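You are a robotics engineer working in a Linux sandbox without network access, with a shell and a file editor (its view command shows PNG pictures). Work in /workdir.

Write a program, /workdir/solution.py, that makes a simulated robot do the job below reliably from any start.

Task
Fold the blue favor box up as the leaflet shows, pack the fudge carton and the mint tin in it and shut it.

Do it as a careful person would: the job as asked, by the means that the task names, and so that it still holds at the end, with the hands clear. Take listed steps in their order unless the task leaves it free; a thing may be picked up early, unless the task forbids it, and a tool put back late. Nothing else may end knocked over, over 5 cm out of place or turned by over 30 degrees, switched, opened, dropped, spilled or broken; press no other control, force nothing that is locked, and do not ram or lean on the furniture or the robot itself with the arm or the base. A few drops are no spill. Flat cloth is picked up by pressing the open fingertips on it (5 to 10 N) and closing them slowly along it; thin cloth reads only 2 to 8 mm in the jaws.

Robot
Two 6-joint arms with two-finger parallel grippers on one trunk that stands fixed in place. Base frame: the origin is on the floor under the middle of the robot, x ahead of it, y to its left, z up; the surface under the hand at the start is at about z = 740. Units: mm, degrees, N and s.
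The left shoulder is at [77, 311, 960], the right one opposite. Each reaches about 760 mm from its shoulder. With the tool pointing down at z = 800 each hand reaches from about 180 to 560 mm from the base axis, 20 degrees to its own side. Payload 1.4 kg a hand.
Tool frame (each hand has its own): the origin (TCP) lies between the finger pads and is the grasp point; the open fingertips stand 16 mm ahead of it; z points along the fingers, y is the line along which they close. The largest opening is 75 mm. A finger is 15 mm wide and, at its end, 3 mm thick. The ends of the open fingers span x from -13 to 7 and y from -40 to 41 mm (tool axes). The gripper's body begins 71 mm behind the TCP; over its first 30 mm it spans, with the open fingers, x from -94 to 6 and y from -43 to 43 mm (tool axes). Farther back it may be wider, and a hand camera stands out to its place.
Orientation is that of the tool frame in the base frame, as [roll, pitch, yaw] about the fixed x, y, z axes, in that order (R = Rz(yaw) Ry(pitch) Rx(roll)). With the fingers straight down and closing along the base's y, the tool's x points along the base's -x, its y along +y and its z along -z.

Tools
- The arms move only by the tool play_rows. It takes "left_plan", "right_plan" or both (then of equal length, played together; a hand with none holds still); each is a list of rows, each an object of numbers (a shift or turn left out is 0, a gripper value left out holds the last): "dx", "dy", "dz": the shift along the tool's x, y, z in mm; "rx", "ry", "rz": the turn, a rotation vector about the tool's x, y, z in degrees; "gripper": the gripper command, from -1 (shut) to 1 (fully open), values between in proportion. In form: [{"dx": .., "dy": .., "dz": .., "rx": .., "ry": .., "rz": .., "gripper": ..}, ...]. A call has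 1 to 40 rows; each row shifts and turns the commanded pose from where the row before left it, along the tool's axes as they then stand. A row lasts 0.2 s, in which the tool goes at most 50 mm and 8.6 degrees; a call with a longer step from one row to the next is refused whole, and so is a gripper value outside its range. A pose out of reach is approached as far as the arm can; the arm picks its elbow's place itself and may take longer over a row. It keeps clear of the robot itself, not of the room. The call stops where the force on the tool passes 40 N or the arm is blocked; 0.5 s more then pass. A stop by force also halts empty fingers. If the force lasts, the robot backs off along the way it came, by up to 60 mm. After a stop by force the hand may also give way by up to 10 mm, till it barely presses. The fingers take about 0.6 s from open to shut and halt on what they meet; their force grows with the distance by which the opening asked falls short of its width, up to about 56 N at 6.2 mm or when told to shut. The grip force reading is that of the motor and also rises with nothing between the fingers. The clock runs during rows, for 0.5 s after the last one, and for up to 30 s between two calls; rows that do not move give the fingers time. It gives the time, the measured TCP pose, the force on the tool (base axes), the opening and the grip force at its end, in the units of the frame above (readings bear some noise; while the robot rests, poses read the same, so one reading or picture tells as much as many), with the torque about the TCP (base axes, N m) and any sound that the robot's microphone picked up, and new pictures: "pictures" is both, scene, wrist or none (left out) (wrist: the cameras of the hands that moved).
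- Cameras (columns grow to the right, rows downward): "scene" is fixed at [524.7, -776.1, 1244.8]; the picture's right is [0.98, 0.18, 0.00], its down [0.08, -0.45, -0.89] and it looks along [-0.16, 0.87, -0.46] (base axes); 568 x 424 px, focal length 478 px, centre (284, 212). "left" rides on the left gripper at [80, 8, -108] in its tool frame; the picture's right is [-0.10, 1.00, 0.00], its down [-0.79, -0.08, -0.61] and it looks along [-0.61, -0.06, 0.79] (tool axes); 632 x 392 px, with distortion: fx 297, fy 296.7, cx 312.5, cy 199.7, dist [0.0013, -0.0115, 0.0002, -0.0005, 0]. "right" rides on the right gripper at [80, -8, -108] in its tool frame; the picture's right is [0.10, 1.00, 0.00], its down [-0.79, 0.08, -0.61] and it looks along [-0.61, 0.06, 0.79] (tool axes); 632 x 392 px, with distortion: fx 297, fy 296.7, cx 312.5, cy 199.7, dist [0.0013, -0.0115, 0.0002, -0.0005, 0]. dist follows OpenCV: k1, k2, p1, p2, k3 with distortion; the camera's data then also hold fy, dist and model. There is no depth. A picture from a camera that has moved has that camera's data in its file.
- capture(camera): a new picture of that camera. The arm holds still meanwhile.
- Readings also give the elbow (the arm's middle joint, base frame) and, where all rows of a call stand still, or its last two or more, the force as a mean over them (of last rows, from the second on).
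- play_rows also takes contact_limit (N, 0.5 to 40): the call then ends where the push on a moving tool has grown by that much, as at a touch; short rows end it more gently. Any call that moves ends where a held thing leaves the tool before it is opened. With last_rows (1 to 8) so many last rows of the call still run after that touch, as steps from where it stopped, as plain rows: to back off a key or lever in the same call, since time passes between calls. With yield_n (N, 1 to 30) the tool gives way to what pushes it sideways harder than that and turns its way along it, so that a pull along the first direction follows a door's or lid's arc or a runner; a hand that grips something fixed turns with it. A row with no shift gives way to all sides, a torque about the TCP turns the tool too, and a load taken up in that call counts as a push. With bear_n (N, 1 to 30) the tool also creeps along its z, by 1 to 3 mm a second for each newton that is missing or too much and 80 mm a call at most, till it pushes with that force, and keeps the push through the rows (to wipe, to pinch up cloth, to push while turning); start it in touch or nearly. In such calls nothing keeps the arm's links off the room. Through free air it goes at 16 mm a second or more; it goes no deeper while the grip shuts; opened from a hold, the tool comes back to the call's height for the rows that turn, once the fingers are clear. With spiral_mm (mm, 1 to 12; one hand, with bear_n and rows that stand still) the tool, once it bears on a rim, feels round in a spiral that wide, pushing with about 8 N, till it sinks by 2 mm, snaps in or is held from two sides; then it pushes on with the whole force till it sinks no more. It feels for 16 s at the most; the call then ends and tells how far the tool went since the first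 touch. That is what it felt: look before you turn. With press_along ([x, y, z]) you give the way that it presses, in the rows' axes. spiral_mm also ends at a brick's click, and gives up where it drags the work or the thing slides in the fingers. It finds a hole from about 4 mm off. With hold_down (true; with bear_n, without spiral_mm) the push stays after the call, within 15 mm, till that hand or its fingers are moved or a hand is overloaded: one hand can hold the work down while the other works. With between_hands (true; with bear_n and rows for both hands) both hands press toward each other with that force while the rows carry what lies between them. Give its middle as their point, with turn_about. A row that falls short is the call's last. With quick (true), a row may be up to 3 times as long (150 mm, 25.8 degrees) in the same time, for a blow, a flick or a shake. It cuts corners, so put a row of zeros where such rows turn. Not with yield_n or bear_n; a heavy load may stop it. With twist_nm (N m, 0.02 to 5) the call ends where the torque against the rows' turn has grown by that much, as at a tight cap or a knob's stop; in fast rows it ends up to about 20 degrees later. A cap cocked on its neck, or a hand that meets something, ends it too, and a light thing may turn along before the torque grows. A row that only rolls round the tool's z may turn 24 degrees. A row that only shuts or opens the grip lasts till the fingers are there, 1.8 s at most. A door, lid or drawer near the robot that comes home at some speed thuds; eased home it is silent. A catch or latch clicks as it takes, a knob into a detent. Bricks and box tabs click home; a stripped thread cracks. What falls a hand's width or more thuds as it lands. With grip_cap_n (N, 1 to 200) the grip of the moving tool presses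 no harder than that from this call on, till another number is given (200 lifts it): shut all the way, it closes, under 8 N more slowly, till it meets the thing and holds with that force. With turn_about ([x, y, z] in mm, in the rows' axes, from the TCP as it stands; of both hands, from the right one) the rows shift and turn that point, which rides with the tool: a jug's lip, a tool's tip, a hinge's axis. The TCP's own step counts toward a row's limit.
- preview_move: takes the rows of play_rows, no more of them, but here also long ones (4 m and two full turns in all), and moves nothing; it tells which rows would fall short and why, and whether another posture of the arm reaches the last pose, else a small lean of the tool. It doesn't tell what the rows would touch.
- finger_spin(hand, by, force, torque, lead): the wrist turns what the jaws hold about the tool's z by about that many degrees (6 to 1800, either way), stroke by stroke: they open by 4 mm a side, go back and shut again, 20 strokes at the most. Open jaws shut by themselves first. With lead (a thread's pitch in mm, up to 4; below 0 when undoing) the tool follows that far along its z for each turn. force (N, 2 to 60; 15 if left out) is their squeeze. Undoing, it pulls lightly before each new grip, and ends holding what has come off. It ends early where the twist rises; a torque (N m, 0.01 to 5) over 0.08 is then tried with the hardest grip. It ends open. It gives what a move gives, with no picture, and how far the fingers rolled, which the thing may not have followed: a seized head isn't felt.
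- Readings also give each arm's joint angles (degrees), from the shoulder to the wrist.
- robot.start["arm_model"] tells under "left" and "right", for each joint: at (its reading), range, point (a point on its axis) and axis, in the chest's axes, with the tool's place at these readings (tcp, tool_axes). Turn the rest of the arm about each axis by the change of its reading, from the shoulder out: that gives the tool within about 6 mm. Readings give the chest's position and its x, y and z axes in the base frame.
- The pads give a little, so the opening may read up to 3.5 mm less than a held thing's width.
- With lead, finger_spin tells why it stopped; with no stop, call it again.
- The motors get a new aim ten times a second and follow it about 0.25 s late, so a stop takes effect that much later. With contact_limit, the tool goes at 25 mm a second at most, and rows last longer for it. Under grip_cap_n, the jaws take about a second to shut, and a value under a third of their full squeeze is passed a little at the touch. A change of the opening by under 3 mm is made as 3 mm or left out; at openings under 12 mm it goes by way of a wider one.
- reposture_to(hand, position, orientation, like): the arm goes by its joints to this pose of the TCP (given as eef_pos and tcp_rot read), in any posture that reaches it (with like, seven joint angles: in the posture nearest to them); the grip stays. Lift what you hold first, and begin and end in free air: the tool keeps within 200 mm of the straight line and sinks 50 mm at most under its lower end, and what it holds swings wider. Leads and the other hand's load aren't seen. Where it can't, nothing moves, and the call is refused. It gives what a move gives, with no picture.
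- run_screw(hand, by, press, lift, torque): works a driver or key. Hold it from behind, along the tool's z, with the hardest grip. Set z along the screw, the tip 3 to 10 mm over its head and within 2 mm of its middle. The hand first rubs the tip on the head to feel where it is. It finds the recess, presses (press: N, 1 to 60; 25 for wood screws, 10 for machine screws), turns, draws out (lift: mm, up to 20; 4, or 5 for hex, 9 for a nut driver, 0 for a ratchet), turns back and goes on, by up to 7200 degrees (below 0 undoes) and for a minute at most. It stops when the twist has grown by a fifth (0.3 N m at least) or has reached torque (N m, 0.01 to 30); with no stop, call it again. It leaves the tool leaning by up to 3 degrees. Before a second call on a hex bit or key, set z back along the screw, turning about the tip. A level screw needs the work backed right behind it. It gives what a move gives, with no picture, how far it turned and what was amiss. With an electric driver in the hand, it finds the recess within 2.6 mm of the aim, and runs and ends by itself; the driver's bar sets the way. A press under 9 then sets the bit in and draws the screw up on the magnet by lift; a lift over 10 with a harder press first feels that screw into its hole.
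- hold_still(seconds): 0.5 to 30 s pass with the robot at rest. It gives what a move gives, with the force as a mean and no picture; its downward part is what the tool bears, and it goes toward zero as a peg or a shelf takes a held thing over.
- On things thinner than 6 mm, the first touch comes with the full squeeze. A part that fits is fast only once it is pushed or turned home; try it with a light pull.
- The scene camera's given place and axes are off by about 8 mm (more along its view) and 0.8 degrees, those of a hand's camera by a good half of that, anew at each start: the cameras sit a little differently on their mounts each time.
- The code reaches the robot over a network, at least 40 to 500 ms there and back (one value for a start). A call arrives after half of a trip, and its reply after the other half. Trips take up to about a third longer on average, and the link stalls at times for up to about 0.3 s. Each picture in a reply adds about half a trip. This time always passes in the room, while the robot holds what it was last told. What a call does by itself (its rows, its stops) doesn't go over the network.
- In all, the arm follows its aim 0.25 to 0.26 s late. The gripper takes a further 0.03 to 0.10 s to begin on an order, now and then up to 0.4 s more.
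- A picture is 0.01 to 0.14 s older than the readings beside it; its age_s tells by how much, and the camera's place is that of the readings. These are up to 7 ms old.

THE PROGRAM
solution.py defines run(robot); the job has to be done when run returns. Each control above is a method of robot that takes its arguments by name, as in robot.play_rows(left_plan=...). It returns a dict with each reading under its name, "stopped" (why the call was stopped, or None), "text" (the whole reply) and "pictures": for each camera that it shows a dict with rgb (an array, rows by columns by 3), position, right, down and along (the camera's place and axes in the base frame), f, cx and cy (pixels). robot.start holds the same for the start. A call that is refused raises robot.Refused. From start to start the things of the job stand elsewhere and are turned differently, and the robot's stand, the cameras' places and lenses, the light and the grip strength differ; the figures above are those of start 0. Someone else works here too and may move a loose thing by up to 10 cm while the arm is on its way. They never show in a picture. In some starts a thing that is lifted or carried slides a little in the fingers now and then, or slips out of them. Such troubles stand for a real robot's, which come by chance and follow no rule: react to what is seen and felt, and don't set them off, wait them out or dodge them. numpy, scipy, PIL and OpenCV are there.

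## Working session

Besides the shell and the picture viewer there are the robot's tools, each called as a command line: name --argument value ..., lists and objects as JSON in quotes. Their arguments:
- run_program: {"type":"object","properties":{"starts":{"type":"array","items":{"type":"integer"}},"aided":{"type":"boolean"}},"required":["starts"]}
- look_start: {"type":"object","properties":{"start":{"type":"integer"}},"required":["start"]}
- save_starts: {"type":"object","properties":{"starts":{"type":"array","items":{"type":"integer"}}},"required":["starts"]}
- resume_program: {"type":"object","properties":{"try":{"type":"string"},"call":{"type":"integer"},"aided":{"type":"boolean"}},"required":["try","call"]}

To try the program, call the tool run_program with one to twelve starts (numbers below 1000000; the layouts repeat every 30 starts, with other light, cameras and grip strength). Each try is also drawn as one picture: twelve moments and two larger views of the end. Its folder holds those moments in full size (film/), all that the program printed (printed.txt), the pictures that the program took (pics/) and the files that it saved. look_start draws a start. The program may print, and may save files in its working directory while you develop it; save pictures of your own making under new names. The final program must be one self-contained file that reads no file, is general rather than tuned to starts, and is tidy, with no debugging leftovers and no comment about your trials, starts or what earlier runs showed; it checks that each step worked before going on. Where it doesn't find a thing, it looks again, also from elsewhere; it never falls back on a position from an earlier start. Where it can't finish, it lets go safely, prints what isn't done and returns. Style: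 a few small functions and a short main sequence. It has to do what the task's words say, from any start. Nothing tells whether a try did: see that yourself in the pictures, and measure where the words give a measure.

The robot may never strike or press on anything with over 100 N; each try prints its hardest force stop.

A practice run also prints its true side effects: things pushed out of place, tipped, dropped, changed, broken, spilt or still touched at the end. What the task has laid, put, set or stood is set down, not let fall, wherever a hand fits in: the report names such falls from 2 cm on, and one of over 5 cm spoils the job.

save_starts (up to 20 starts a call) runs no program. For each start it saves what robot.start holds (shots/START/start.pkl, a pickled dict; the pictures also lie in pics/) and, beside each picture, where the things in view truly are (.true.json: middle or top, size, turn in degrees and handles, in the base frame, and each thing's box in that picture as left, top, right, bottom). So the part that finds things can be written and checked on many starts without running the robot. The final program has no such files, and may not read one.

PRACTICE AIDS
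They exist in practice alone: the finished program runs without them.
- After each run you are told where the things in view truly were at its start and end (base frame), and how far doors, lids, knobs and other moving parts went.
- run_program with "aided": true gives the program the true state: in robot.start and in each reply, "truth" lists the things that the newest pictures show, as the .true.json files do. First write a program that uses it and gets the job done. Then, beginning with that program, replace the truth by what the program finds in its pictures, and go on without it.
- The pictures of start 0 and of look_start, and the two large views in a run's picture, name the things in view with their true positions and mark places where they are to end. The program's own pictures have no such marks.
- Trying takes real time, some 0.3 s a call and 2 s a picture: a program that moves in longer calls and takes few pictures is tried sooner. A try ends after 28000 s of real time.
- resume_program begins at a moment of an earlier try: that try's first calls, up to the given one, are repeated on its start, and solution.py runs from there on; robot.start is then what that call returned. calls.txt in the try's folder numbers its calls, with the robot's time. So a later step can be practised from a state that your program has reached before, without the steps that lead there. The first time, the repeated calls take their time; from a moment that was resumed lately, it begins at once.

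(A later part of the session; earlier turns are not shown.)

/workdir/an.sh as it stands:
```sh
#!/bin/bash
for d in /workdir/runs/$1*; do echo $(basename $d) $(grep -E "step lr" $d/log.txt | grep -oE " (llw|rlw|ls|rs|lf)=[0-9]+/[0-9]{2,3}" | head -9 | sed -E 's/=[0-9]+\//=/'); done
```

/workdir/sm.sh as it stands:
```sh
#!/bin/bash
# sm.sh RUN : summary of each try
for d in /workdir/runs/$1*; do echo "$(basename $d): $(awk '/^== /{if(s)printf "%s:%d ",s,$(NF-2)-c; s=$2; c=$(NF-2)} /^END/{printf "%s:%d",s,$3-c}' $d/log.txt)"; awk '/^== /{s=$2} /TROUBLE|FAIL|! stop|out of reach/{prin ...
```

run_program --starts '[49,39,46,40,41,45,50]' --aided true

```text
start 49: the program ran to its end; ended at 1573 s after 627 calls; force stops 0; side effects: none; picture: runs/120_start49/film.png
truly, at the start (base frame, mm): blue favor box middle [423.0, 166.0, 741.0], turned -88.0 degrees; fudge carton middle [405.0, 365.0, 749.0], turned -106.0 degrees; blue favor box inside top [425.0, 167.0, 743.0], turned -88.0 degrees; mint tin middle [509.0, -180.0, 749.0], turned -142.0 degrees; blue favor box left front ear middle [332.0, 276.0, 741.0], turned to -0.0 degrees (shut 90.0, open 0.0); blue favor box wall top middle [307.0, 163.0, 741.0], turned to -0.0 degrees (shut 90.0, open 0.0); blue favor box front wall middle [336.0, 164.0, 741.0], turned to -0.0 degrees (shut 90.0, open 0.0); blue favor box inner wall middle [279.0, 162.0, 741.0], turned to -0.0 degrees (shut 90.0, open 0.0); blue favor box left side middle [420.0, 279.0, 741.0], turned to -0.0 degrees (shut 90.0, open 0.0); blue favor box right front ear middle [339.0, 52.0, 741.0], turned to -0.0 degrees (shut 90.0, open 0.0); blue favor box left back ear middle [506.0, 281.0, 741.0], turned to 0.0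 degrees (shut 90.0, open 0.0); blue favor box back wall middle [510.0, 169.0, 741.0], turned to -0.0 degrees (shut 90.0, open 0.0); blue favor box right side middle [427.0, 54.0, 741.0], turned to -0.0 degrees (shut 90.0, open 0.0); blue favor box right back ear middle [514.0, 57.0, 741.0], turned to 0.0 degrees (shut 90.0, open 0.0); blue favor box left lid wing middle [592.0, 273.0, 741.0], turned to 0.0 degrees (shut 90.0, open 0.0); blue favor box lid middle [592.0, 172.0, 741.0], turned to -0.0 degrees (shut 90.0, open 0.0)
truly, at the end (base frame, mm): blue favor box wall top middle [357.0, 109.0, 793.0], turned to 88.8 degrees (shut 90.0, open 0.0); blue favor box front wall middle [356.0, 112.0, 767.0], turned to 89.4 degrees (shut 90.0, open 0.0); blue favor box inner wall middle [357.0, 105.0, 768.0], turned to 90.5 degrees (shut 90.0, open 0.0); blue favor box lid flap middle [358.0, 101.0, 768.0], turned to 85.8 degrees (shut 90.0, open 0.0); blue favor box back wall middle [372.0, -11.0, 767.0], turned to 87.7 degrees (shut 90.0, open 0.0); blue favor box lid middle [365.0, 44.0, 791.0], turned to 93.8 degrees (shut 90.0, open 0.0); blue favor box left side middle [450.0, 62.0, 767.0], turned to 90.3 degrees (shut 90.0, open 0.0); blue favor box right lid wing middle [288.0, 36.0, 773.0], turned to 102.3 degrees (shut 90.0, open 0.0); blue favor box right side middle [279.0, 40.0, 767.0], turned to 90.0 degrees (shut 90.0, open 0.0)
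truly, parts that move: blue favor box left front ear turns from 90 (shut) to 0 (open) degrees: -0 at the start, -36.5 to 147.5 on the way, 89.6 at the end; blue favor box wall top turns from 90 (shut) to 0 (open) degrees: -0 at the start, -0 to 98.5 on the way, 88.8 at the end; blue favor box front wall turns from 90 (shut) to 0 (open) degrees: -0 at the start, -0.3 to 90.5 on the way, 89.4 at the end; blue favor box inner wall turns from 90 (shut) to 0 (open) degrees: -0 at the start, -1.3 to 107.6 on the way, 90.5 at the end; blue favor box left side turns from 90 (shut) to 0 (open) degrees: -0 at the start, -0 to 148.8 on the way, 90.3 at the end; blue favor box right front ear turns from 90 (shut) to 0 (open) degrees: -0 at the start, -33.5 to 150.7 on the way, 89.6 at the end; blue favor box left back ear turns from 90 (shut) to 0 (open) degrees: 0 at the start, -36.4 to 148.2 on the way, 89.5 at the end; blue favor box back wall turns from 90 (shut) to 0 (open) degrees: -0 at the start, -3.5 to 90.5 on the way, 87.7 at the end
Trouble while trying to fold the right side: the panel slipped off the finger
Trouble while trying to pack the mint tin: the mint tin is not in the right hand
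The box is folded, packed and shut.

start 39: the program ran to its end; ended at 1200 s after 574 calls; force stops 0; side effects: none; picture: runs/120_start39/film.png
truly, at the start (base frame, mm): blue favor box middle [537.0, 53.0, 741.0], turned 43.0 degrees; fudge carton middle [595.0, 251.0, 749.0], turned -165.0 degrees; blue favor box inside top [536.0, 54.0, 743.0], turned 43.0 degrees; mint tin middle [402.0, -112.0, 749.0], turned 85.0 degrees; blue favor box left back ear middle [396.0, 39.0, 741.0], turned to 0.0 degrees (shut 90.0, open 0.0); blue favor box left side middle [456.0, -24.0, 741.0], turned to -0.0 degrees (shut 90.0, open 0.0); blue favor box left lid wing middle [346.0, 109.0, 741.0], turned to 0.0 degrees (shut 90.0, open 0.0); blue favor box left front ear middle [516.0, -88.0, 741.0], turned to -0.0 degrees (shut 90.0, open 0.0); blue favor box back wall middle [477.0, 116.0, 741.0], turned to -0.0 degrees (shut 90.0, open 0.0); blue favor box lid middle [421.0, 176.0, 741.0], turned to -0.0 degrees (shut 90.0, open 0.0); blue favor box front wall middle [597.0, -11.0, 741.0], turned to -0.0 degrees (shut 90.0, open 0.0); blue favor box wall top middle [617.0, -32.0, 741.0], turned to -0.0 degrees (shut 90.0, open 0.0); blue favor box inner wall middle [636.0, -52.0, 741.0], turned to -0.0 degrees (shut 90.0, open 0.0); blue favor box lid flap middle [368.0, 232.0, 741.0], turned to 0.0 degrees (shut 90.0, open 0.0); blue favor box right back ear middle [559.0, 193.0, 741.0], turned to 0.0 degrees (shut 90.0, open 0.0); blue favor box right side middle [619.0, 130.0, 741.0], turned to -0.0 degrees (shut 90.0, open 0.0)
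truly, at the end (base frame, mm): blue favor box wall top middle [350.0, 112.0, 793.0], turned to 85.2 degrees (shut 90.0, open 0.0); blue favor box front wall middle [349.0, 115.0, 767.0], turned to 89.5 degrees (shut 90.0, open 0.0); blue favor box inner wall middle [350.0, 108.0, 768.0], turned to 94.0 degrees (shut 90.0, open 0.0); blue favor box lid flap middle [351.0, 103.0, 769.0], turned to 86.1 degrees (shut 90.0, open 0.0); blue favor box back wall middle [369.0, -8.0, 767.0], turned to 87.6 degrees (shut 90.0, open 0.0); blue favor box lid middle [360.0, 47.0, 791.0], turned to 93.6 degrees (shut 90.0, open 0.0); blue favor box left lid wing middle [440.0, 62.0, 773.0], turned to 91.2 degrees (shut 90.0, open 0.0); blue favor box left side middle [444.0, 67.0, 767.0], turned to 91.2 degrees (shut 90.0, open 0.0); blue favor box right lid wing middle [280.0, 36.0, 773.0], turned to 93.6 degrees (shut 90.0, open 0.0); blue favor box right side middle [274.0, 40.0, 767.0], turned to 90.0 degrees (shut 90.0, open 0.0)
truly, parts that move: blue favor box left back ear turns from 90 (shut) to 0 (open) degrees: 0 at the start, -58.2 to 148.9 on the way, 89.5 at the end; blue favor box left side turns from 90 (shut) to 0 (open) degrees: -0 at the start, -0 to 155 on the way, 91.2 at the end; blue favor box left lid wing turns from 90 (shut) to 0 (open) degrees: 0 at the start, 0 to 153.9 on the way, 91.2 at the end; blue favor box left front ear turns from 90 (shut) to 0 (open) degrees: -0 at the start, -58.2 to 150.2 on the way, 89.6 at the end; blue favor box back wall turns from 90 (shut) to 0 (open) degrees: -0 at the start, -5.6 to 90.5 on the way, 87.6 at the end; blue favor box lid turns from 90 (shut) to 0 (open) degrees: -0 at the start, -0.3 to 93.7 on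 the way, 93.6 at the end; blue favor box front wall turns from 90 (shut) to 0 (open) degrees: -0 at the start, -0 to 90.5 on the way, 89.5 at the end; blue favor box wall top turns from 90 (shut) to 0 (open) degrees: -0 at the start, -0 to 98.2 on the way, 85.2 at the end
The box is folded, packed and shut.

start 46: the program ran to its end; ended at 1373 s after 594 calls; force stops 0; side effects: none; picture: runs/120_start46/film.png
truly, at the start (base frame, mm): blue favor box middle [315.0, -37.0, 741.0], turned -87.0 degrees; fudge carton middle [431.0, 257.0, 749.0], turned -7.0 degrees; blue favor box inside top [317.0, -37.0, 743.0], turned -87.0 degrees; mint tin middle [370.0, -269.0, 749.0], turned -18.0 degrees; blue favor box right side middle [321.0, -149.0, 741.0], turned to -0.0 degrees (shut 90.0, open 0.0); blue favor box right back ear middle [408.0, -144.0, 741.0], turned to 0.0 degrees (shut 90.0, open 0.0); blue favor box right front ear middle [234.0, -154.0, 741.0], turned to -0.0 degrees (shut 90.0, open 0.0); blue favor box right lid wing middle [493.0, -128.0, 741.0], turned to 0.0 degrees (shut 90.0, open 0.0); blue favor box back wall middle [402.0, -33.0, 741.0], turned to -0.0 degrees (shut 90.0, open 0.0); blue favor box front wall middle [228.0, -42.0, 741.0], turned to -0.0 degrees (shut 90.0, open 0.0); blue favor box wall top middle [199.0, -44.0, 741.0], turned to -0.0 degrees (shut 90.0, open 0.0); blue favor box lid middle [484.0, -28.0, 741.0], turned to -0.0 degrees (shut 90.0, open 0.0); blue favor box inner wall middle [171.0, -45.0, 741.0], turned to -0.0 degrees (shut 90.0, open 0.0); blue favor box left side middle [309.0, 75.0, 741.0], turned to -0.0 degrees (shut 90.0, open 0.0); blue favor box lid flap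 middle [562.0, -24.0, 741.0], turned to -0.0 degrees (shut 90.0, open 0.0); blue favor box left back ear middle [396.0, 79.0, 741.0], turned to 0.0 degrees (shut 90.0, open 0.0)
truly, at the end (base frame, mm): blue favor box wall top middle [352.0, 108.0, 793.0], turned to 84.2 degrees (shut 90.0, open 0.0); blue favor box front wall middle [352.0, 112.0, 767.0], turned to 89.5 degrees (shut 90.0, open 0.0); blue favor box inner wall middle [353.0, 105.0, 768.0], turned to 95.0 degrees (shut 90.0, open 0.0); blue favor box lid flap middle [354.0, 100.0, 769.0], turned to 85.9 degrees (shut 90.0, open 0.0); blue favor box back wall middle [372.0, -11.0, 767.0], turned to 87.6 degrees (shut 90.0, open 0.0); blue favor box lid middle [363.0, 43.0, 791.0], turned to 93.8 degrees (shut 90.0, open 0.0); blue favor box left lid wing middle [443.0, 59.0, 772.0], turned to 91.9 degrees (shut 90.0, open 0.0); blue favor box left side middle [447.0, 64.0, 767.0], turned to 90.7 degrees (shut 90.0, open 0.0); blue favor box right lid wing middle [282.0, 33.0, 772.0], turned to 90.2 degrees (shut 90.0, open 0.0); blue favor box right side middle [276.0, 37.0, 767.0], turned to 90.2 degrees (shut 90.0, open 0.0); leaflet middle [774.0, 26.0, 873.0], turned -84.0 degrees
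truly, parts that move: blue favor box right side turns from 90 (shut) to 0 (open) degrees: -0 at the start, -0 to 148.2 on the way, 90.2 at the end; blue favor box right back ear turns from 90 (shut) to 0 (open) degrees: 0 at the start, -34 to 148.6 on the way, 89.5 at the end; blue favor box right front ear turns from 90 (shut) to 0 (open) degrees: -0 at the start, -34 to 149.7 on the way, 89.6 at the end; blue favor box right lid wing turns from 90 (shut) to 0 (open) degrees: 0 at the start, 0 to 152.8 on the way, 90.2 at the end; blue favor box back wall turns from 90 (shut) to 0 (open) degrees: -0 at the start, -3.9 to 90.5 on the way, 87.6 at the end; blue favor box front wall turns from 90 (shut) to 0 (open) degrees: -0 at the start, -0.1 to 90.5 on the way, 89.5 at the end; blue favor box wall top turns from 90 (shut) to 0 (open) degrees: -0 at the start, -0 to 98.1 on the way, 84.2 at the end; blue favor box lid turns from 90 (shut) to 0 (open) degrees: -0 at the start, -0.2 to 93.8 on the way, 93.8 at the end
The box is folded, packed and shut.

start 40: the program ran to its end; ended at 1407 s after 616 calls; force stops 0; side effects: none; picture: runs/120_start40/film.png
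truly, at the start (base frame, mm): blue favor box middle [405.0, -110.0, 741.0], turned -80.0 degrees; fudge carton middle [485.0, 168.0, 749.0], turned -30.0 degrees; blue favor box inside top [407.0, -110.0, 743.0], turned -80.0 degrees; mint tin middle [293.0, -345.0, 749.0], turned -20.0 degrees; blue favor box right front ear middle [339.0, -236.0, 741.0], turned to -0.0 degrees (shut 90.0, open 0.0); blue favor box right side middle [425.0, -220.0, 741.0], turned to -0.0 degrees (shut 90.0, open 0.0); blue favor box front wall middle [319.0, -125.0, 741.0], turned to -0.0 degrees (shut 90.0, open 0.0); blue favor box wall top middle [291.0, -130.0, 741.0], turned to -0.0 degrees (shut 90.0, open 0.0); blue favor box inner wall middle [263.0, -135.0, 741.0], turned to -0.0 degrees (shut 90.0, open 0.0); blue favor box right back ear middle [510.0, -205.0, 741.0], turned to 0.0 degrees (shut 90.0, open 0.0); blue favor box back wall middle [491.0, -95.0, 741.0], turned to -0.0 degrees (shut 90.0, open 0.0); blue favor box left front ear middle [299.0, -15.0, 741.0], turned to -0.0 degrees (shut 90.0, open 0.0); blue favor box right lid wing middle [592.0, -179.0, 741.0], turned to 0.0 degrees (shut 90.0, open 0.0); blue favor box left side middle [385.0, 1.0, 741.0], turned to -0.0 degrees (shut 90.0, open 0.0); blue favor box lid middle [572.0, -80.0, 741.0], turned to -0.0 degrees (shut 90.0, open 0.0); blue favor box left back ear middle [471.0, 16.0, 741.0], turned to 0.0 degrees (shut 90.0, open 0.0)
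truly, at the end (base frame, mm): blue favor box wall top middle [348.0, 104.0, 793.0], turned to 85.9 degrees (shut 90.0, open 0.0); blue favor box front wall middle [348.0, 107.0, 767.0], turned to 89.5 degrees (shut 90.0, open 0.0); blue favor box inner wall middle [349.0, 100.0, 768.0], turned to 93.3 degrees (shut 90.0, open 0.0); blue favor box lid flap middle [349.0, 96.0, 768.0], turned to 85.8 degrees (shut 90.0, open 0.0); blue favor box back wall middle [361.0, -16.0, 767.0], turned to 87.6 degrees (shut 90.0, open 0.0); blue favor box lid middle [355.0, 39.0, 791.0], turned to 93.9 degrees (shut 90.0, open 0.0); blue favor box left lid wing middle [436.0, 50.0, 772.0], turned to 90.3 degrees (shut 90.0, open 0.0); blue favor box left side middle [440.0, 55.0, 767.0], turned to 89.5 degrees (shut 90.0, open 0.0); blue favor box right lid wing middle [274.0, 33.0, 772.0], turned to 91.9 degrees (shut 90.0, open 0.0); blue favor box right side middle [268.0, 37.0, 767.0], turned to 90.4 degrees (shut 90.0, open 0.0)
truly, parts that move: blue favor box right front ear turns from 90 (shut) to 0 (open) degrees: -0 at the start, -30.7 to 150.3 on the way, 89.6 at the end; blue favor box right side turns from 90 (shut) to 0 (open) degrees: -0 at the start, -0 to 147.5 on the way, 90.4 at the end; blue favor box front wall turns from 90 (shut) to 0 (open) degrees: -0 at the start, -0 to 90.6 on the way, 89.5 at the end; blue favor box wall top turns from 90 (shut) to 0 (open) degrees: -0 at the start, -0 to 97.8 on the way, 85.9 at the end; blue favor box inner wall turns from 90 (shut) to 0 (open) degrees: -0 at the start, -1.6 to 110.7 on the way, 93.3 at the end; blue favor box right back ear turns from 90 (shut) to 0 (open) degrees: 0 at the start, -30.7 to 147.4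 on the way, 89.5 at the end; blue favor box back wall turns from 90 (shut) to 0 (open) degrees: -0 at the start, -3.5 to 90.5 on the way, 87.6 at the end; blue favor box left front ear turns from 90 (shut) to 0 (open) degrees: -0 at the start, -34.4 to 147.9 on the way, 89.6 at the end
Trouble while trying to fold the lid flap: the panel slipped off the finger
The box is folded, packed and shut.

start 41: the program ran to its end; ended at 1290 s after 590 calls; force stops 0; side effects: none; picture: runs/120_start41/film.png
truly, at the start (base frame, mm): blue favor box middle [434.0, -120.0, 741.0], turned -55.0 degrees; fudge carton middle [482.0, 146.0, 749.0], turned -35.0 degrees; blue favor box inside top [436.0, -119.0, 743.0], turned -55.0 degrees; mint tin middle [303.0, -339.0, 749.0], turned 91.0 degrees; blue favor box inner wall middle [316.0, -203.0, 741.0], turned to -0.0 degrees (shut 90.0, open 0.0); blue favor box wall top middle [339.0, -186.0, 741.0], turned to -0.0 degrees (shut 90.0, open 0.0); blue favor box front wall middle [363.0, -170.0, 741.0], turned to -0.0 degrees (shut 90.0, open 0.0); blue favor box right front ear middle [427.0, -262.0, 741.0], turned to -0.0 degrees (shut 90.0, open 0.0); blue favor box left front ear middle [298.0, -78.0, 741.0], turned to -0.0 degrees (shut 90.0, open 0.0); blue favor box right side middle [499.0, -212.0, 741.0], turned to -0.0 degrees (shut 90.0, open 0.0); blue favor box left side middle [370.0, -28.0, 741.0], turned to -0.0 degrees (shut 90.0, open 0.0); blue favor box back wall middle [506.0, -70.0, 741.0], turned to -0.0 degrees (shut 90.0, open 0.0); blue favor box right back ear middle [570.0, -162.0, 741.0], turned to 0.0 degrees (shut 90.0, open 0.0); blue favor box left back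 ear middle [441.0, 22.0, 741.0], turned to 0.0 degrees (shut 90.0, open 0.0); blue favor box lid middle [573.0, -23.0, 741.0], turned to -0.0 degrees (shut 90.0, open 0.0); blue favor box right lid wing middle [633.0, -104.0, 741.0], turned to 0.0 degrees (shut 90.0, open 0.0)
truly, at the end (base frame, mm): blue favor box wall top middle [358.0, 107.0, 793.0], turned to 83.5 degrees (shut 90.0, open 0.0); blue favor box front wall middle [358.0, 110.0, 767.0], turned to 89.5 degrees (shut 90.0, open 0.0); blue favor box inner wall middle [359.0, 103.0, 768.0], turned to 95.8 degrees (shut 90.0, open 0.0); blue favor box back wall middle [378.0, -13.0, 767.0], turned to 87.7 degrees (shut 90.0, open 0.0); blue favor box lid middle [369.0, 42.0, 789.0], turned to 95.6 degrees (shut 90.0, open 0.0); blue favor box left lid wing middle [448.0, 57.0, 771.0], turned to 95.6 degrees (shut 90.0, open 0.0); blue favor box left side middle [453.0, 63.0, 767.0], turned to 90.7 degrees (shut 90.0, open 0.0); blue favor box right lid wing middle [289.0, 31.0, 771.0], turned to 94.4 degrees (shut 90.0, open 0.0); blue favor box right side middle [283.0, 35.0, 767.0], turned to 90.4 degrees (shut 90.0, open 0.0); leaflet middle [814.0, -216.0, 873.0], turned -102.0 degrees
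truly, parts that move: blue favor box inner wall turns from 90 (shut) to 0 (open) degrees: -0 at the start, -0.4 to 111.3 on the way, 95.8 at the end; blue favor box wall top turns from 90 (shut) to 0 (open) degrees: -0 at the start, -0 to 98.1 on the way, 83.5 at the end; blue favor box front wall turns from 90 (shut) to 0 (open) degrees: -0 at the start, -0 to 90.5 on the way, 89.5 at the end; blue favor box right front ear turns from 90 (shut) to 0 (open) degrees: -0 at the start, -35 to 150.3 on the way, 89.6 at the end; blue favor box left front ear turns from 90 (shut) to 0 (open) degrees: -0 at the start, -29.3 to 151.3 on the way, 89.6 at the end; blue favor box right side turns from 90 (shut) to 0 (open) degrees: -0 at the start, -0 to 148.4 on the way, 90.4 at the end; blue favor box left side turns from 90 (shut) to 0 (open) degrees: -0 at the start, -0 to 147.2 on the way, 90.7 at the end; blue favor box back wall turns from 90 (shut) to 0 (open) degrees: -0 at the start, -3.3 to 90.5 on the way, 87.7 at the end
The box is folded, packed and shut.

start 45: the program ran to its end; ended at 1418 s after 608 calls; force stops 0; side effects: none; picture: runs/120_start45/film.png
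truly, at the start (base frame, mm): blue favor box middle [364.0, 48.0, 741.0], turned -87.0 degrees; fudge carton middle [456.0, 378.0, 749.0], turned 118.0 degrees; blue favor box inside top [365.0, 48.0, 743.0], turned -87.0 degrees; mint tin middle [474.0, -161.0, 749.0], turned 130.0 degrees; blue favor box left side middle [357.0, 160.0, 741.0], turned to -0.0 degrees (shut 90.0, open 0.0); blue favor box left back ear middle [444.0, 164.0, 741.0], turned to 0.0 degrees (shut 90.0, open 0.0); blue favor box left front ear middle [270.0, 155.0, 741.0], turned to -0.0 degrees (shut 90.0, open 0.0); blue favor box left lid wing middle [530.0, 158.0, 741.0], turned to 0.0 degrees (shut 90.0, open 0.0); blue favor box back wall middle [451.0, 52.0, 741.0], turned to -0.0 degrees (shut 90.0, open 0.0); blue favor box front wall middle [276.0, 43.0, 741.0], turned to -0.0 degrees (shut 90.0, open 0.0); blue favor box wall top middle [248.0, 41.0, 741.0], turned to -0.0 degrees (shut 90.0, open 0.0); blue favor box inner wall middle [219.0, 40.0, 741.0], turned to -0.0 degrees (shut 90.0, open 0.0); blue favor box lid middle [533.0, 57.0, 741.0], turned to -0.0 degrees (shut 90.0, open 0.0); blue favor box lid flap middle [610.0, 61.0, 741.0], turned to -0.0 degrees (shut 90.0, open 0.0); blue favor box right side middle [370.0, -64.0, 741.0], turned to -0.0 degrees (shut 90.0, open 0.0); blue favor box right back ear middle [456.0, -59.0, 741.0], turned to 0.0 degrees (shut 90.0, open 0.0)
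truly, at the end (base frame, mm): blue favor box wall top middle [349.0, 101.0, 792.0], turned to 91.9 degrees (shut 90.0, open 0.0); blue favor box front wall middle [349.0, 104.0, 767.0], turned to 89.5 degrees (shut 90.0, open 0.0); blue favor box inner wall middle [350.0, 97.0, 767.0], turned to 87.3 degrees (shut 90.0, open 0.0); blue favor box lid flap middle [350.0, 93.0, 768.0], turned to 85.4 degrees (shut 90.0, open 0.0); blue favor box back wall middle [363.0, -20.0, 767.0], turned to 87.6 degrees (shut 90.0, open 0.0); blue favor box lid middle [357.0, 36.0, 791.0], turned to 94.3 degrees (shut 90.0, open 0.0); blue favor box left lid wing middle [437.0, 47.0, 772.0], turned to 92.5 degrees (shut 90.0, open 0.0); blue favor box left side middle [442.0, 53.0, 767.0], turned to 90.7 degrees (shut 90.0, open 0.0); blue favor box right lid wing middle [276.0, 28.0, 772.0], turned to 90.9 degrees (shut 90.0, open 0.0); blue favor box right side middle [270.0, 33.0, 767.0], turned to 90.6 degrees (shut 90.0, open 0.0); leaflet middle [770.0, 83.0, 873.0], turned -96.0 degrees
truly, parts that move: blue favor box left side turns from 90 (shut) to 0 (open) degrees: -0 at the start, -0 to 157.3 on the way, 90.7 at the end; blue favor box left back ear turns from 90 (shut) to 0 (open) degrees: 0 at the start, -66.9 to 147.1 on the way, 89.5 at the end; blue favor box left front ear turns from 90 (shut) to 0 (open) degrees: -0 at the start, -62.8 to 150.9 on the way, 89.6 at the end; blue favor box left lid wing turns from 90 (shut) to 0 (open) degrees: 0 at the start, 0 to 157.2 on the way, 92.5 at the end; blue favor box back wall turns from 90 (shut) to 0 (open) degrees: -0 at the start, -2.7 to 90.5 on the way, 87.6 at the end; blue favor box front wall turns from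 90 (shut) to 0 (open) degrees: -0 at the start, -0.1 to 90.5 on the way, 89.5 at the end; blue favor box wall top turns from 90 (shut) to 0 (open) degrees: -0 at the start, -0 to 98.4 on the way, 91.9 at the end; blue favor box inner wall turns from 90 (shut) to 0 (open) degrees: -0 at the start, -0.7 to 108.1 on the way, 87.3 at the end
The box is folded, packed and shut.

start 50: the program ran to its end; ended at 1344 s after 587 calls; force stops 0; side effects: none; picture: runs/120_start50/film.png
truly, at the start (base frame, mm): blue favor box middle [388.0, -5.0, 741.0], turned -120.0 degrees; fudge carton middle [573.0, 102.0, 749.0], turned 73.0 degrees; blue favor box inside top [389.0, -5.0, 743.0], turned -120.0 degrees; mint tin middle [283.0, -232.0, 749.0], turned 17.0 degrees; blue favor box right side middle [331.0, -102.0, 741.0], turned to -0.0 degrees (shut 90.0, open 0.0); blue favor box right front ear middle [256.0, -58.0, 741.0], turned to -0.0 degrees (shut 90.0, open 0.0); blue favor box right back ear middle [407.0, -145.0, 741.0], turned to 0.0 degrees (shut 90.0, open 0.0); blue favor box right lid wing middle [486.0, -178.0, 741.0], turned to 0.0 degrees (shut 90.0, open 0.0); blue favor box front wall middle [312.0, 39.0, 741.0], turned to -0.0 degrees (shut 90.0, open 0.0); blue favor box back wall middle [463.0, -48.0, 741.0], turned to -0.0 degrees (shut 90.0, open 0.0); blue favor box wall top middle [287.0, 54.0, 741.0], turned to -0.0 degrees (shut 90.0, open 0.0); blue favor box inner wall middle [263.0, 68.0, 741.0], turned to -0.0 degrees (shut 90.0, open 0.0); blue favor box lid middle [534.0, -89.0, 741.0], turned to -0.0 degrees (shut 90.0, open 0.0); blue favor box left side middle [444.0, 92.0, 741.0], turned to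 -0.0 degrees (shut 90.0, open 0.0); three-shaped numeral middle [449.0, 844.0, 748.0], turned -83.0 degrees; blue favor box lid flap middle [601.0, -128.0, 741.0], turned to 0.0 degrees (shut 90.0, open 0.0)
truly, at the end (base frame, mm): blue favor box wall top middle [346.0, 112.0, 793.0], turned to 83.5 degrees (shut 90.0, open 0.0); blue favor box front wall middle [346.0, 115.0, 767.0], turned to 89.5 degrees (shut 90.0, open 0.0); blue favor box inner wall middle [347.0, 108.0, 768.0], turned to 95.7 degrees (shut 90.0, open 0.0); blue favor box lid flap middle [348.0, 104.0, 769.0], turned to 85.9 degrees (shut 90.0, open 0.0); blue favor box back wall middle [365.0, -8.0, 767.0], turned to 87.6 degrees (shut 90.0, open 0.0); blue favor box lid middle [356.0, 47.0, 791.0], turned to 93.8 degrees (shut 90.0, open 0.0); blue favor box left lid wing middle [436.0, 62.0, 772.0], turned to 92.1 degrees (shut 90.0, open 0.0); blue favor box left side middle [440.0, 67.0, 767.0], turned to 91.1 degrees (shut 90.0, open 0.0); blue favor box right lid wing middle [275.0, 37.0, 772.0], turned to 91.9 degrees (shut 90.0, open 0.0); blue favor box right side middle [270.0, 41.0, 767.0], turned to 89.8 degrees (shut 90.0, open 0.0)
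truly, parts that move: blue favor box right side turns from 90 (shut) to 0 (open) degrees: -0 at the start, -0 to 148.2 on the way, 89.8 at the end; blue favor box right front ear turns from 90 (shut) to 0 (open) degrees: -0 at the start, -33.9 to 149.9 on the way, 89.6 at the end; blue favor box right back ear turns from 90 (shut) to 0 (open) degrees: 0 at the start, -33.8 to 148.7 on the way, 89.5 at the end; blue favor box right lid wing turns from 90 (shut) to 0 (open) degrees: 0 at the start, 0 to 155.8 on the way, 91.9 at the end; blue favor box front wall turns from 90 (shut) to 0 (open) degrees: -0 at the start, -0 to 90.5 on the way, 89.5 at the end; blue favor box back wall turns from 90 (shut) to 0 (open) degrees: -0 at the start, -4 to 90.5 on the way, 87.6 at the end; blue favor box wall top turns from 90 (shut) to 0 (open) degrees: -0 at the start, -0 to 97.8 on the way, 83.5 at the end; blue favor box inner wall turns from 90 (shut) to 0 (open) degrees: -0 at the start, -0.1 to 110.1 on the way, 95.7 at the end
The box is folded, packed and shut.
```

```bash
cd /workdir; ./sm.sh 120; ./an.sh 120
```

```text
120_start39: 1:10 2:24 3:22 4:54 5:39 6:42 7:20 8:66 9:18 10:20 11:57 12:33 13:56 14:21 15:26 16:27 17:39
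120_start40: 1:10 2:22 3:24 4:92 5:39 6:42 7:18 8:67 9:18 10:18 11:56 12:32 13:65 14:21 15:26 16:27 17:39
 s13 TROUBLE #475 the panel slipped off the finger ['step:1308', 'fold_flap:1030', 'crease:1012', 'nip:968', 'lift:962']
120_start41: 1:10 2:22 3:24 4:71 5:40 6:42 7:18 8:66 9:18 10:18 11:58 12:33 13:57 14:21 15:26 16:27 17:39
120_start45: 1:10 2:24 3:22 4:80 5:41 6:42 7:18 8:66 9:18 10:30 11:56 12:32 13:56 14:21 15:26 16:27 17:39
120_start46: 1:10 2:24 3:24 4:76 5:41 6:42 7:18 8:65 9:20 10:18 11:56 12:33 13:54 14:21 15:26 16:27 17:39
120_start49: 1:10 2:24 3:22 4:78 5:51 6:42 7:20 8:66 9:18 10:18 11:57 12:33 13:57 14:21 15:26 16:45 17:39
 s5 TROUBLE #148 the panel slipped off the finger ['step:1308', 'fold_side:1021', 'crease:1012', 'nip:968', 'lift:962']
 s16 TROUBLE #555 the mint tin is not in the right hand ['pack:1208', 'pick:786', 'check_held:793']
120_start50: 1:10 2:22 3:24 4:75 5:39 6:42 7:18 8:66 9:18 10:18 11:56 12:32 13:54 14:21 15:26 16:27 17:39
120_start39 ls=91 rs=88 rs=89 llw=92 rlw=94 lf=55 lf=55 lf=86
120_start40 ls=88 rs=88 llw=91 rlw=92 lf=10 lf=57 lf=57 lf=86
120_start41 ls=88 rs=88 llw=97 rlw=95 lf=53 lf=53 lf=84
120_start45 ls=94 rs=89 llw=94 rlw=92 lf=56 lf=56 lf=85
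120_start46 ls=88 rs=88 llw=93 rlw=91 lf=57 lf=57 lf=86
120_start49 ls=88 rs=24 rs=88 llw=98 rlw=103 lf=57 lf=57 lf=86 ls=90
120_start50 ls=88 rs=88 llw=93 rlw=93 lf=55 lf=55 lf=86
```

```bash
cd /workdir && wc -l src/*.py && cat src/a_base.py src/b_card.py
```

```text
   67 src/a_base.py
   90 src/b_card.py
  141 src/c_arm.py
  249 src/d_sight.py
  148 src/e_rig.py
  206 src/f_prep.py
  258 src/g_fold.py
  133 src/h_shut.py
   53 src/i_main.py
 1345 total
"""Folds the blue favor box, packs the fudge carton and the mint tin in it and shuts it.

Units are mm, degrees and N. The card is followed with the hand cameras, whose pictures also
calibrate the arms. Folded card springs back, so each crease is bent well past its angle and held.
"""
import re
from collections import Counter, namedtuple
from contextlib import suppress
from functools import partial
from itertools import product

import cv2
import numpy as np
from scipy.ndimage import binary_fill_holes, map_coordinates
from scipy.spatial.transform import Rotation

X, Y, Z = np.eye(3)
ZERO = np.zeros(3)
DOWN = np.diag([-1., 1, -1])  # the tool's axes with the fingers straight down
TIP = np.array([0, 0, 16.])  # between the fingertips, in tool axes
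TABLE = 740.
SIDES = {'left': 1, 'right': -1}


class Failed(Exception):
    """A step did not go as it should."""


# ---------------------------------------------------------------- geometry

def cos(angle):
    return np.cos(np.radians(angle))


def sin(angle):
    return np.sin(np.radians(angle))


def wrap(angle, period=360):
    return (angle + period / 2) % period - period / 2


def heading(vector):
    return np.degrees(np.arctan2(vector[1], vector[0]))


def unit(vectors):
    return vectors / (np.linalg.norm(vectors, axis=-1, keepdims=True) + 1e-12)


def rot(axis, angle):
    x, y, z = axis
    cross = np.array([[0, -z, y], [z, 0, -x], [-y, x, 0]])
    return np.eye(3) + sin(angle) * cross + (1 - cos(angle)) * cross @ cross


def turned(vector):
    return rot(unit(vector), np.linalg.norm(vector))


def rotvec(matrix):
    return Rotation.from_matrix(matrix).as_rotvec(degrees=True)


def between(start, end, count):
    return np.linspace(start, end, count + 1)[1:]


# ---------------------------------------------------------------- the card

def across(u0, u1, v0, v1=None):
    return [(u0, -v0), (u1, -(v1 or v0)), (u1, v1 or v0), (u0, v0)]


# Each panel's parent and outline on the flat blank: u runs from the base's middle toward the front
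# wall, v along that wall. The edge from the last corner to the first is the panel's hinge.
OUTLINES = {
    'base': (None, across(-61.5, 61.5, 86.5)),
    'front wall': ('base', across(61.5, 112.75, 86.5)),
    'wall top': ('front wall', across(112.75, 119.6, 83)),
    'inner wall': ('wall top', across(119.6, 168, 82.5)),
    'back wall': ('base', across(-61.5, -112.5, 86)),
    'lid': ('back wall', across(-112.5, -225.6, 82)),
    'lid flap': ('lid', across(-225.6, -270, 79, 66)),
    **{f'{side} {name}': (parent.format(side), [(u, -sign * v) for u, v in corners])
       for side, sign in SIDES.items() for name, parent, corners in (
           ('side', 'base', [(-58, 86.5), (-58, 137.8), (58, 137.8), (58, 86.5)]),
           ('front ear', '{} side', [(58, 88.5), (118, 88.5), (118, 126), (100, 136), (58, 136)]),
           ('back ear', '{} side', [(-58, 88.5), (-116, 88.5), (-116, 126), (-98, 136), (-58, 136)]),
           ('lid wing', 'lid', [(-115, 82), (-126, 100), (-145, 116), (-168, 126.5), (-203, 126.5), (-219, 82)]),
           ('tab', 'inner wall', [(160, 32), (171, 32), (171, 65), (160, 65)]))}}
NAMES = list(OUTLINES)


class Card:
    """The blank as hinged slabs, 3 mm thick, with sample points on their rims and faces."""

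    def __init__(self):
        self.planes = np.tile([0, 0, 1, 1.5], (len(NAMES), 8, 1))
        self.planes[:, 1, 2] = -1
        self.corners = [np.c_[corners, np.zeros(len(corners))] for _, corners in OUTLINES.values()]
        edges = []
        for i, ends in enumerate(self.corners):
            for k, (a, b) in enumerate(zip(np.roll(ends, 1, 0), ends), 2):
                out = unit(np.cross(b - a, Z))
                out *= np.sign(out @ (a - ends.mean(0)))
                self.planes[i, k] = *out, out @ a
                edges.append((i, k, a, b, out))
        self.hinges = [(a, np.cross(Z, out)) for _, k, a, _, out in edges if k == 2]
        self.blue, rims = np.ones((len(NAMES), 8), bool), []
        for i, k, a, b, out in edges:
            self.blue[i, k] = self.covers((a + b) / 2 + out).any()  # cut edges show the brown core
            slit = not self.blue[i, k] and self.covers((a + b) / 2 + 4 * out).any()
            count = 0 if slit else int(np.linalg.norm(b - a) / 7)
            rims += [(i, *(a + (b - a) * (j + .5) / count + z * Z), *unit(b - a))
                     for j in range(count) for z in (-1.5, 1.5)]
        self.rims = np.array(rims)
        self.faces = np.array([(i, u, v, 0.) for u in range(-262, 172, 14) for v in range(-132, 133, 22)
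                               for i in np.flatnonzero(self.covers([u, v, 0], 4))])

    def carried(self, name):
        """The numbers of a panel and of all that hang on it."""
        return sum((self.carried(child) for child in NAMES if OUTLINES[child][0] == name), [NAMES.index(name)])

    def covers(self, point, margin=0):
        return (self.planes[..., :3] @ point + margin * (self.planes[..., 2] == 0) <= self.planes[..., 3]).all(1)

    def places(self, pose, angles):
        """Every panel's turn and shift, for the box's x, y and heading and its hinge angles."""
        turns, shifts = [rot(Z, pose[2])], [np.array([pose[0], pose[1], TABLE + 1.5])]
        for name, (point, axis), angle in list(zip(NAMES, self.hinges, angles))[1:]:
            parent = NAMES.index(OUTLINES[name][0])
            turns.append(turns[parent] @ rot(axis, angle))
            shifts.append(shifts[parent] + (turns[parent] - turns[-1]) @ point)
        return np.array(turns), np.array(shifts)

    @staticmethod
    def put(samples, places):
        panel = samples[:, 0].astype(int)
        return np.einsum('nij,nj->ni', places[0][panel], samples[:, 1:4]) + places[1][panel]

    def cast(self, eye, rays, places):
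        """How far each ray goes to the card, and whether it meets blue there."""
        normals = self.planes[..., :3] @ places[0].transpose(0, 2, 1)
        room = self.planes[..., 3] - np.einsum('pkj,pj->pk', normals, eye - places[1])
        slope = (rays @ normals.reshape(-1, 3).T).reshape(len(rays), *room.shape) + 1e-12
        reach = room / slope
        entries = np.where(slope < 0, reach, 0)
        depth = entries.max(2)
        depth[(depth >= np.where(slope > 0, reach, np.inf).min(2))] = np.inf
        ray, panel = np.arange(len(rays)), depth.argmin(1)
        depth = depth[ray, panel]
        return depth, self.blue[panel, entries[ray, panel].argmax(1)] & np.isfinite(depth)


CARD = Card()
```

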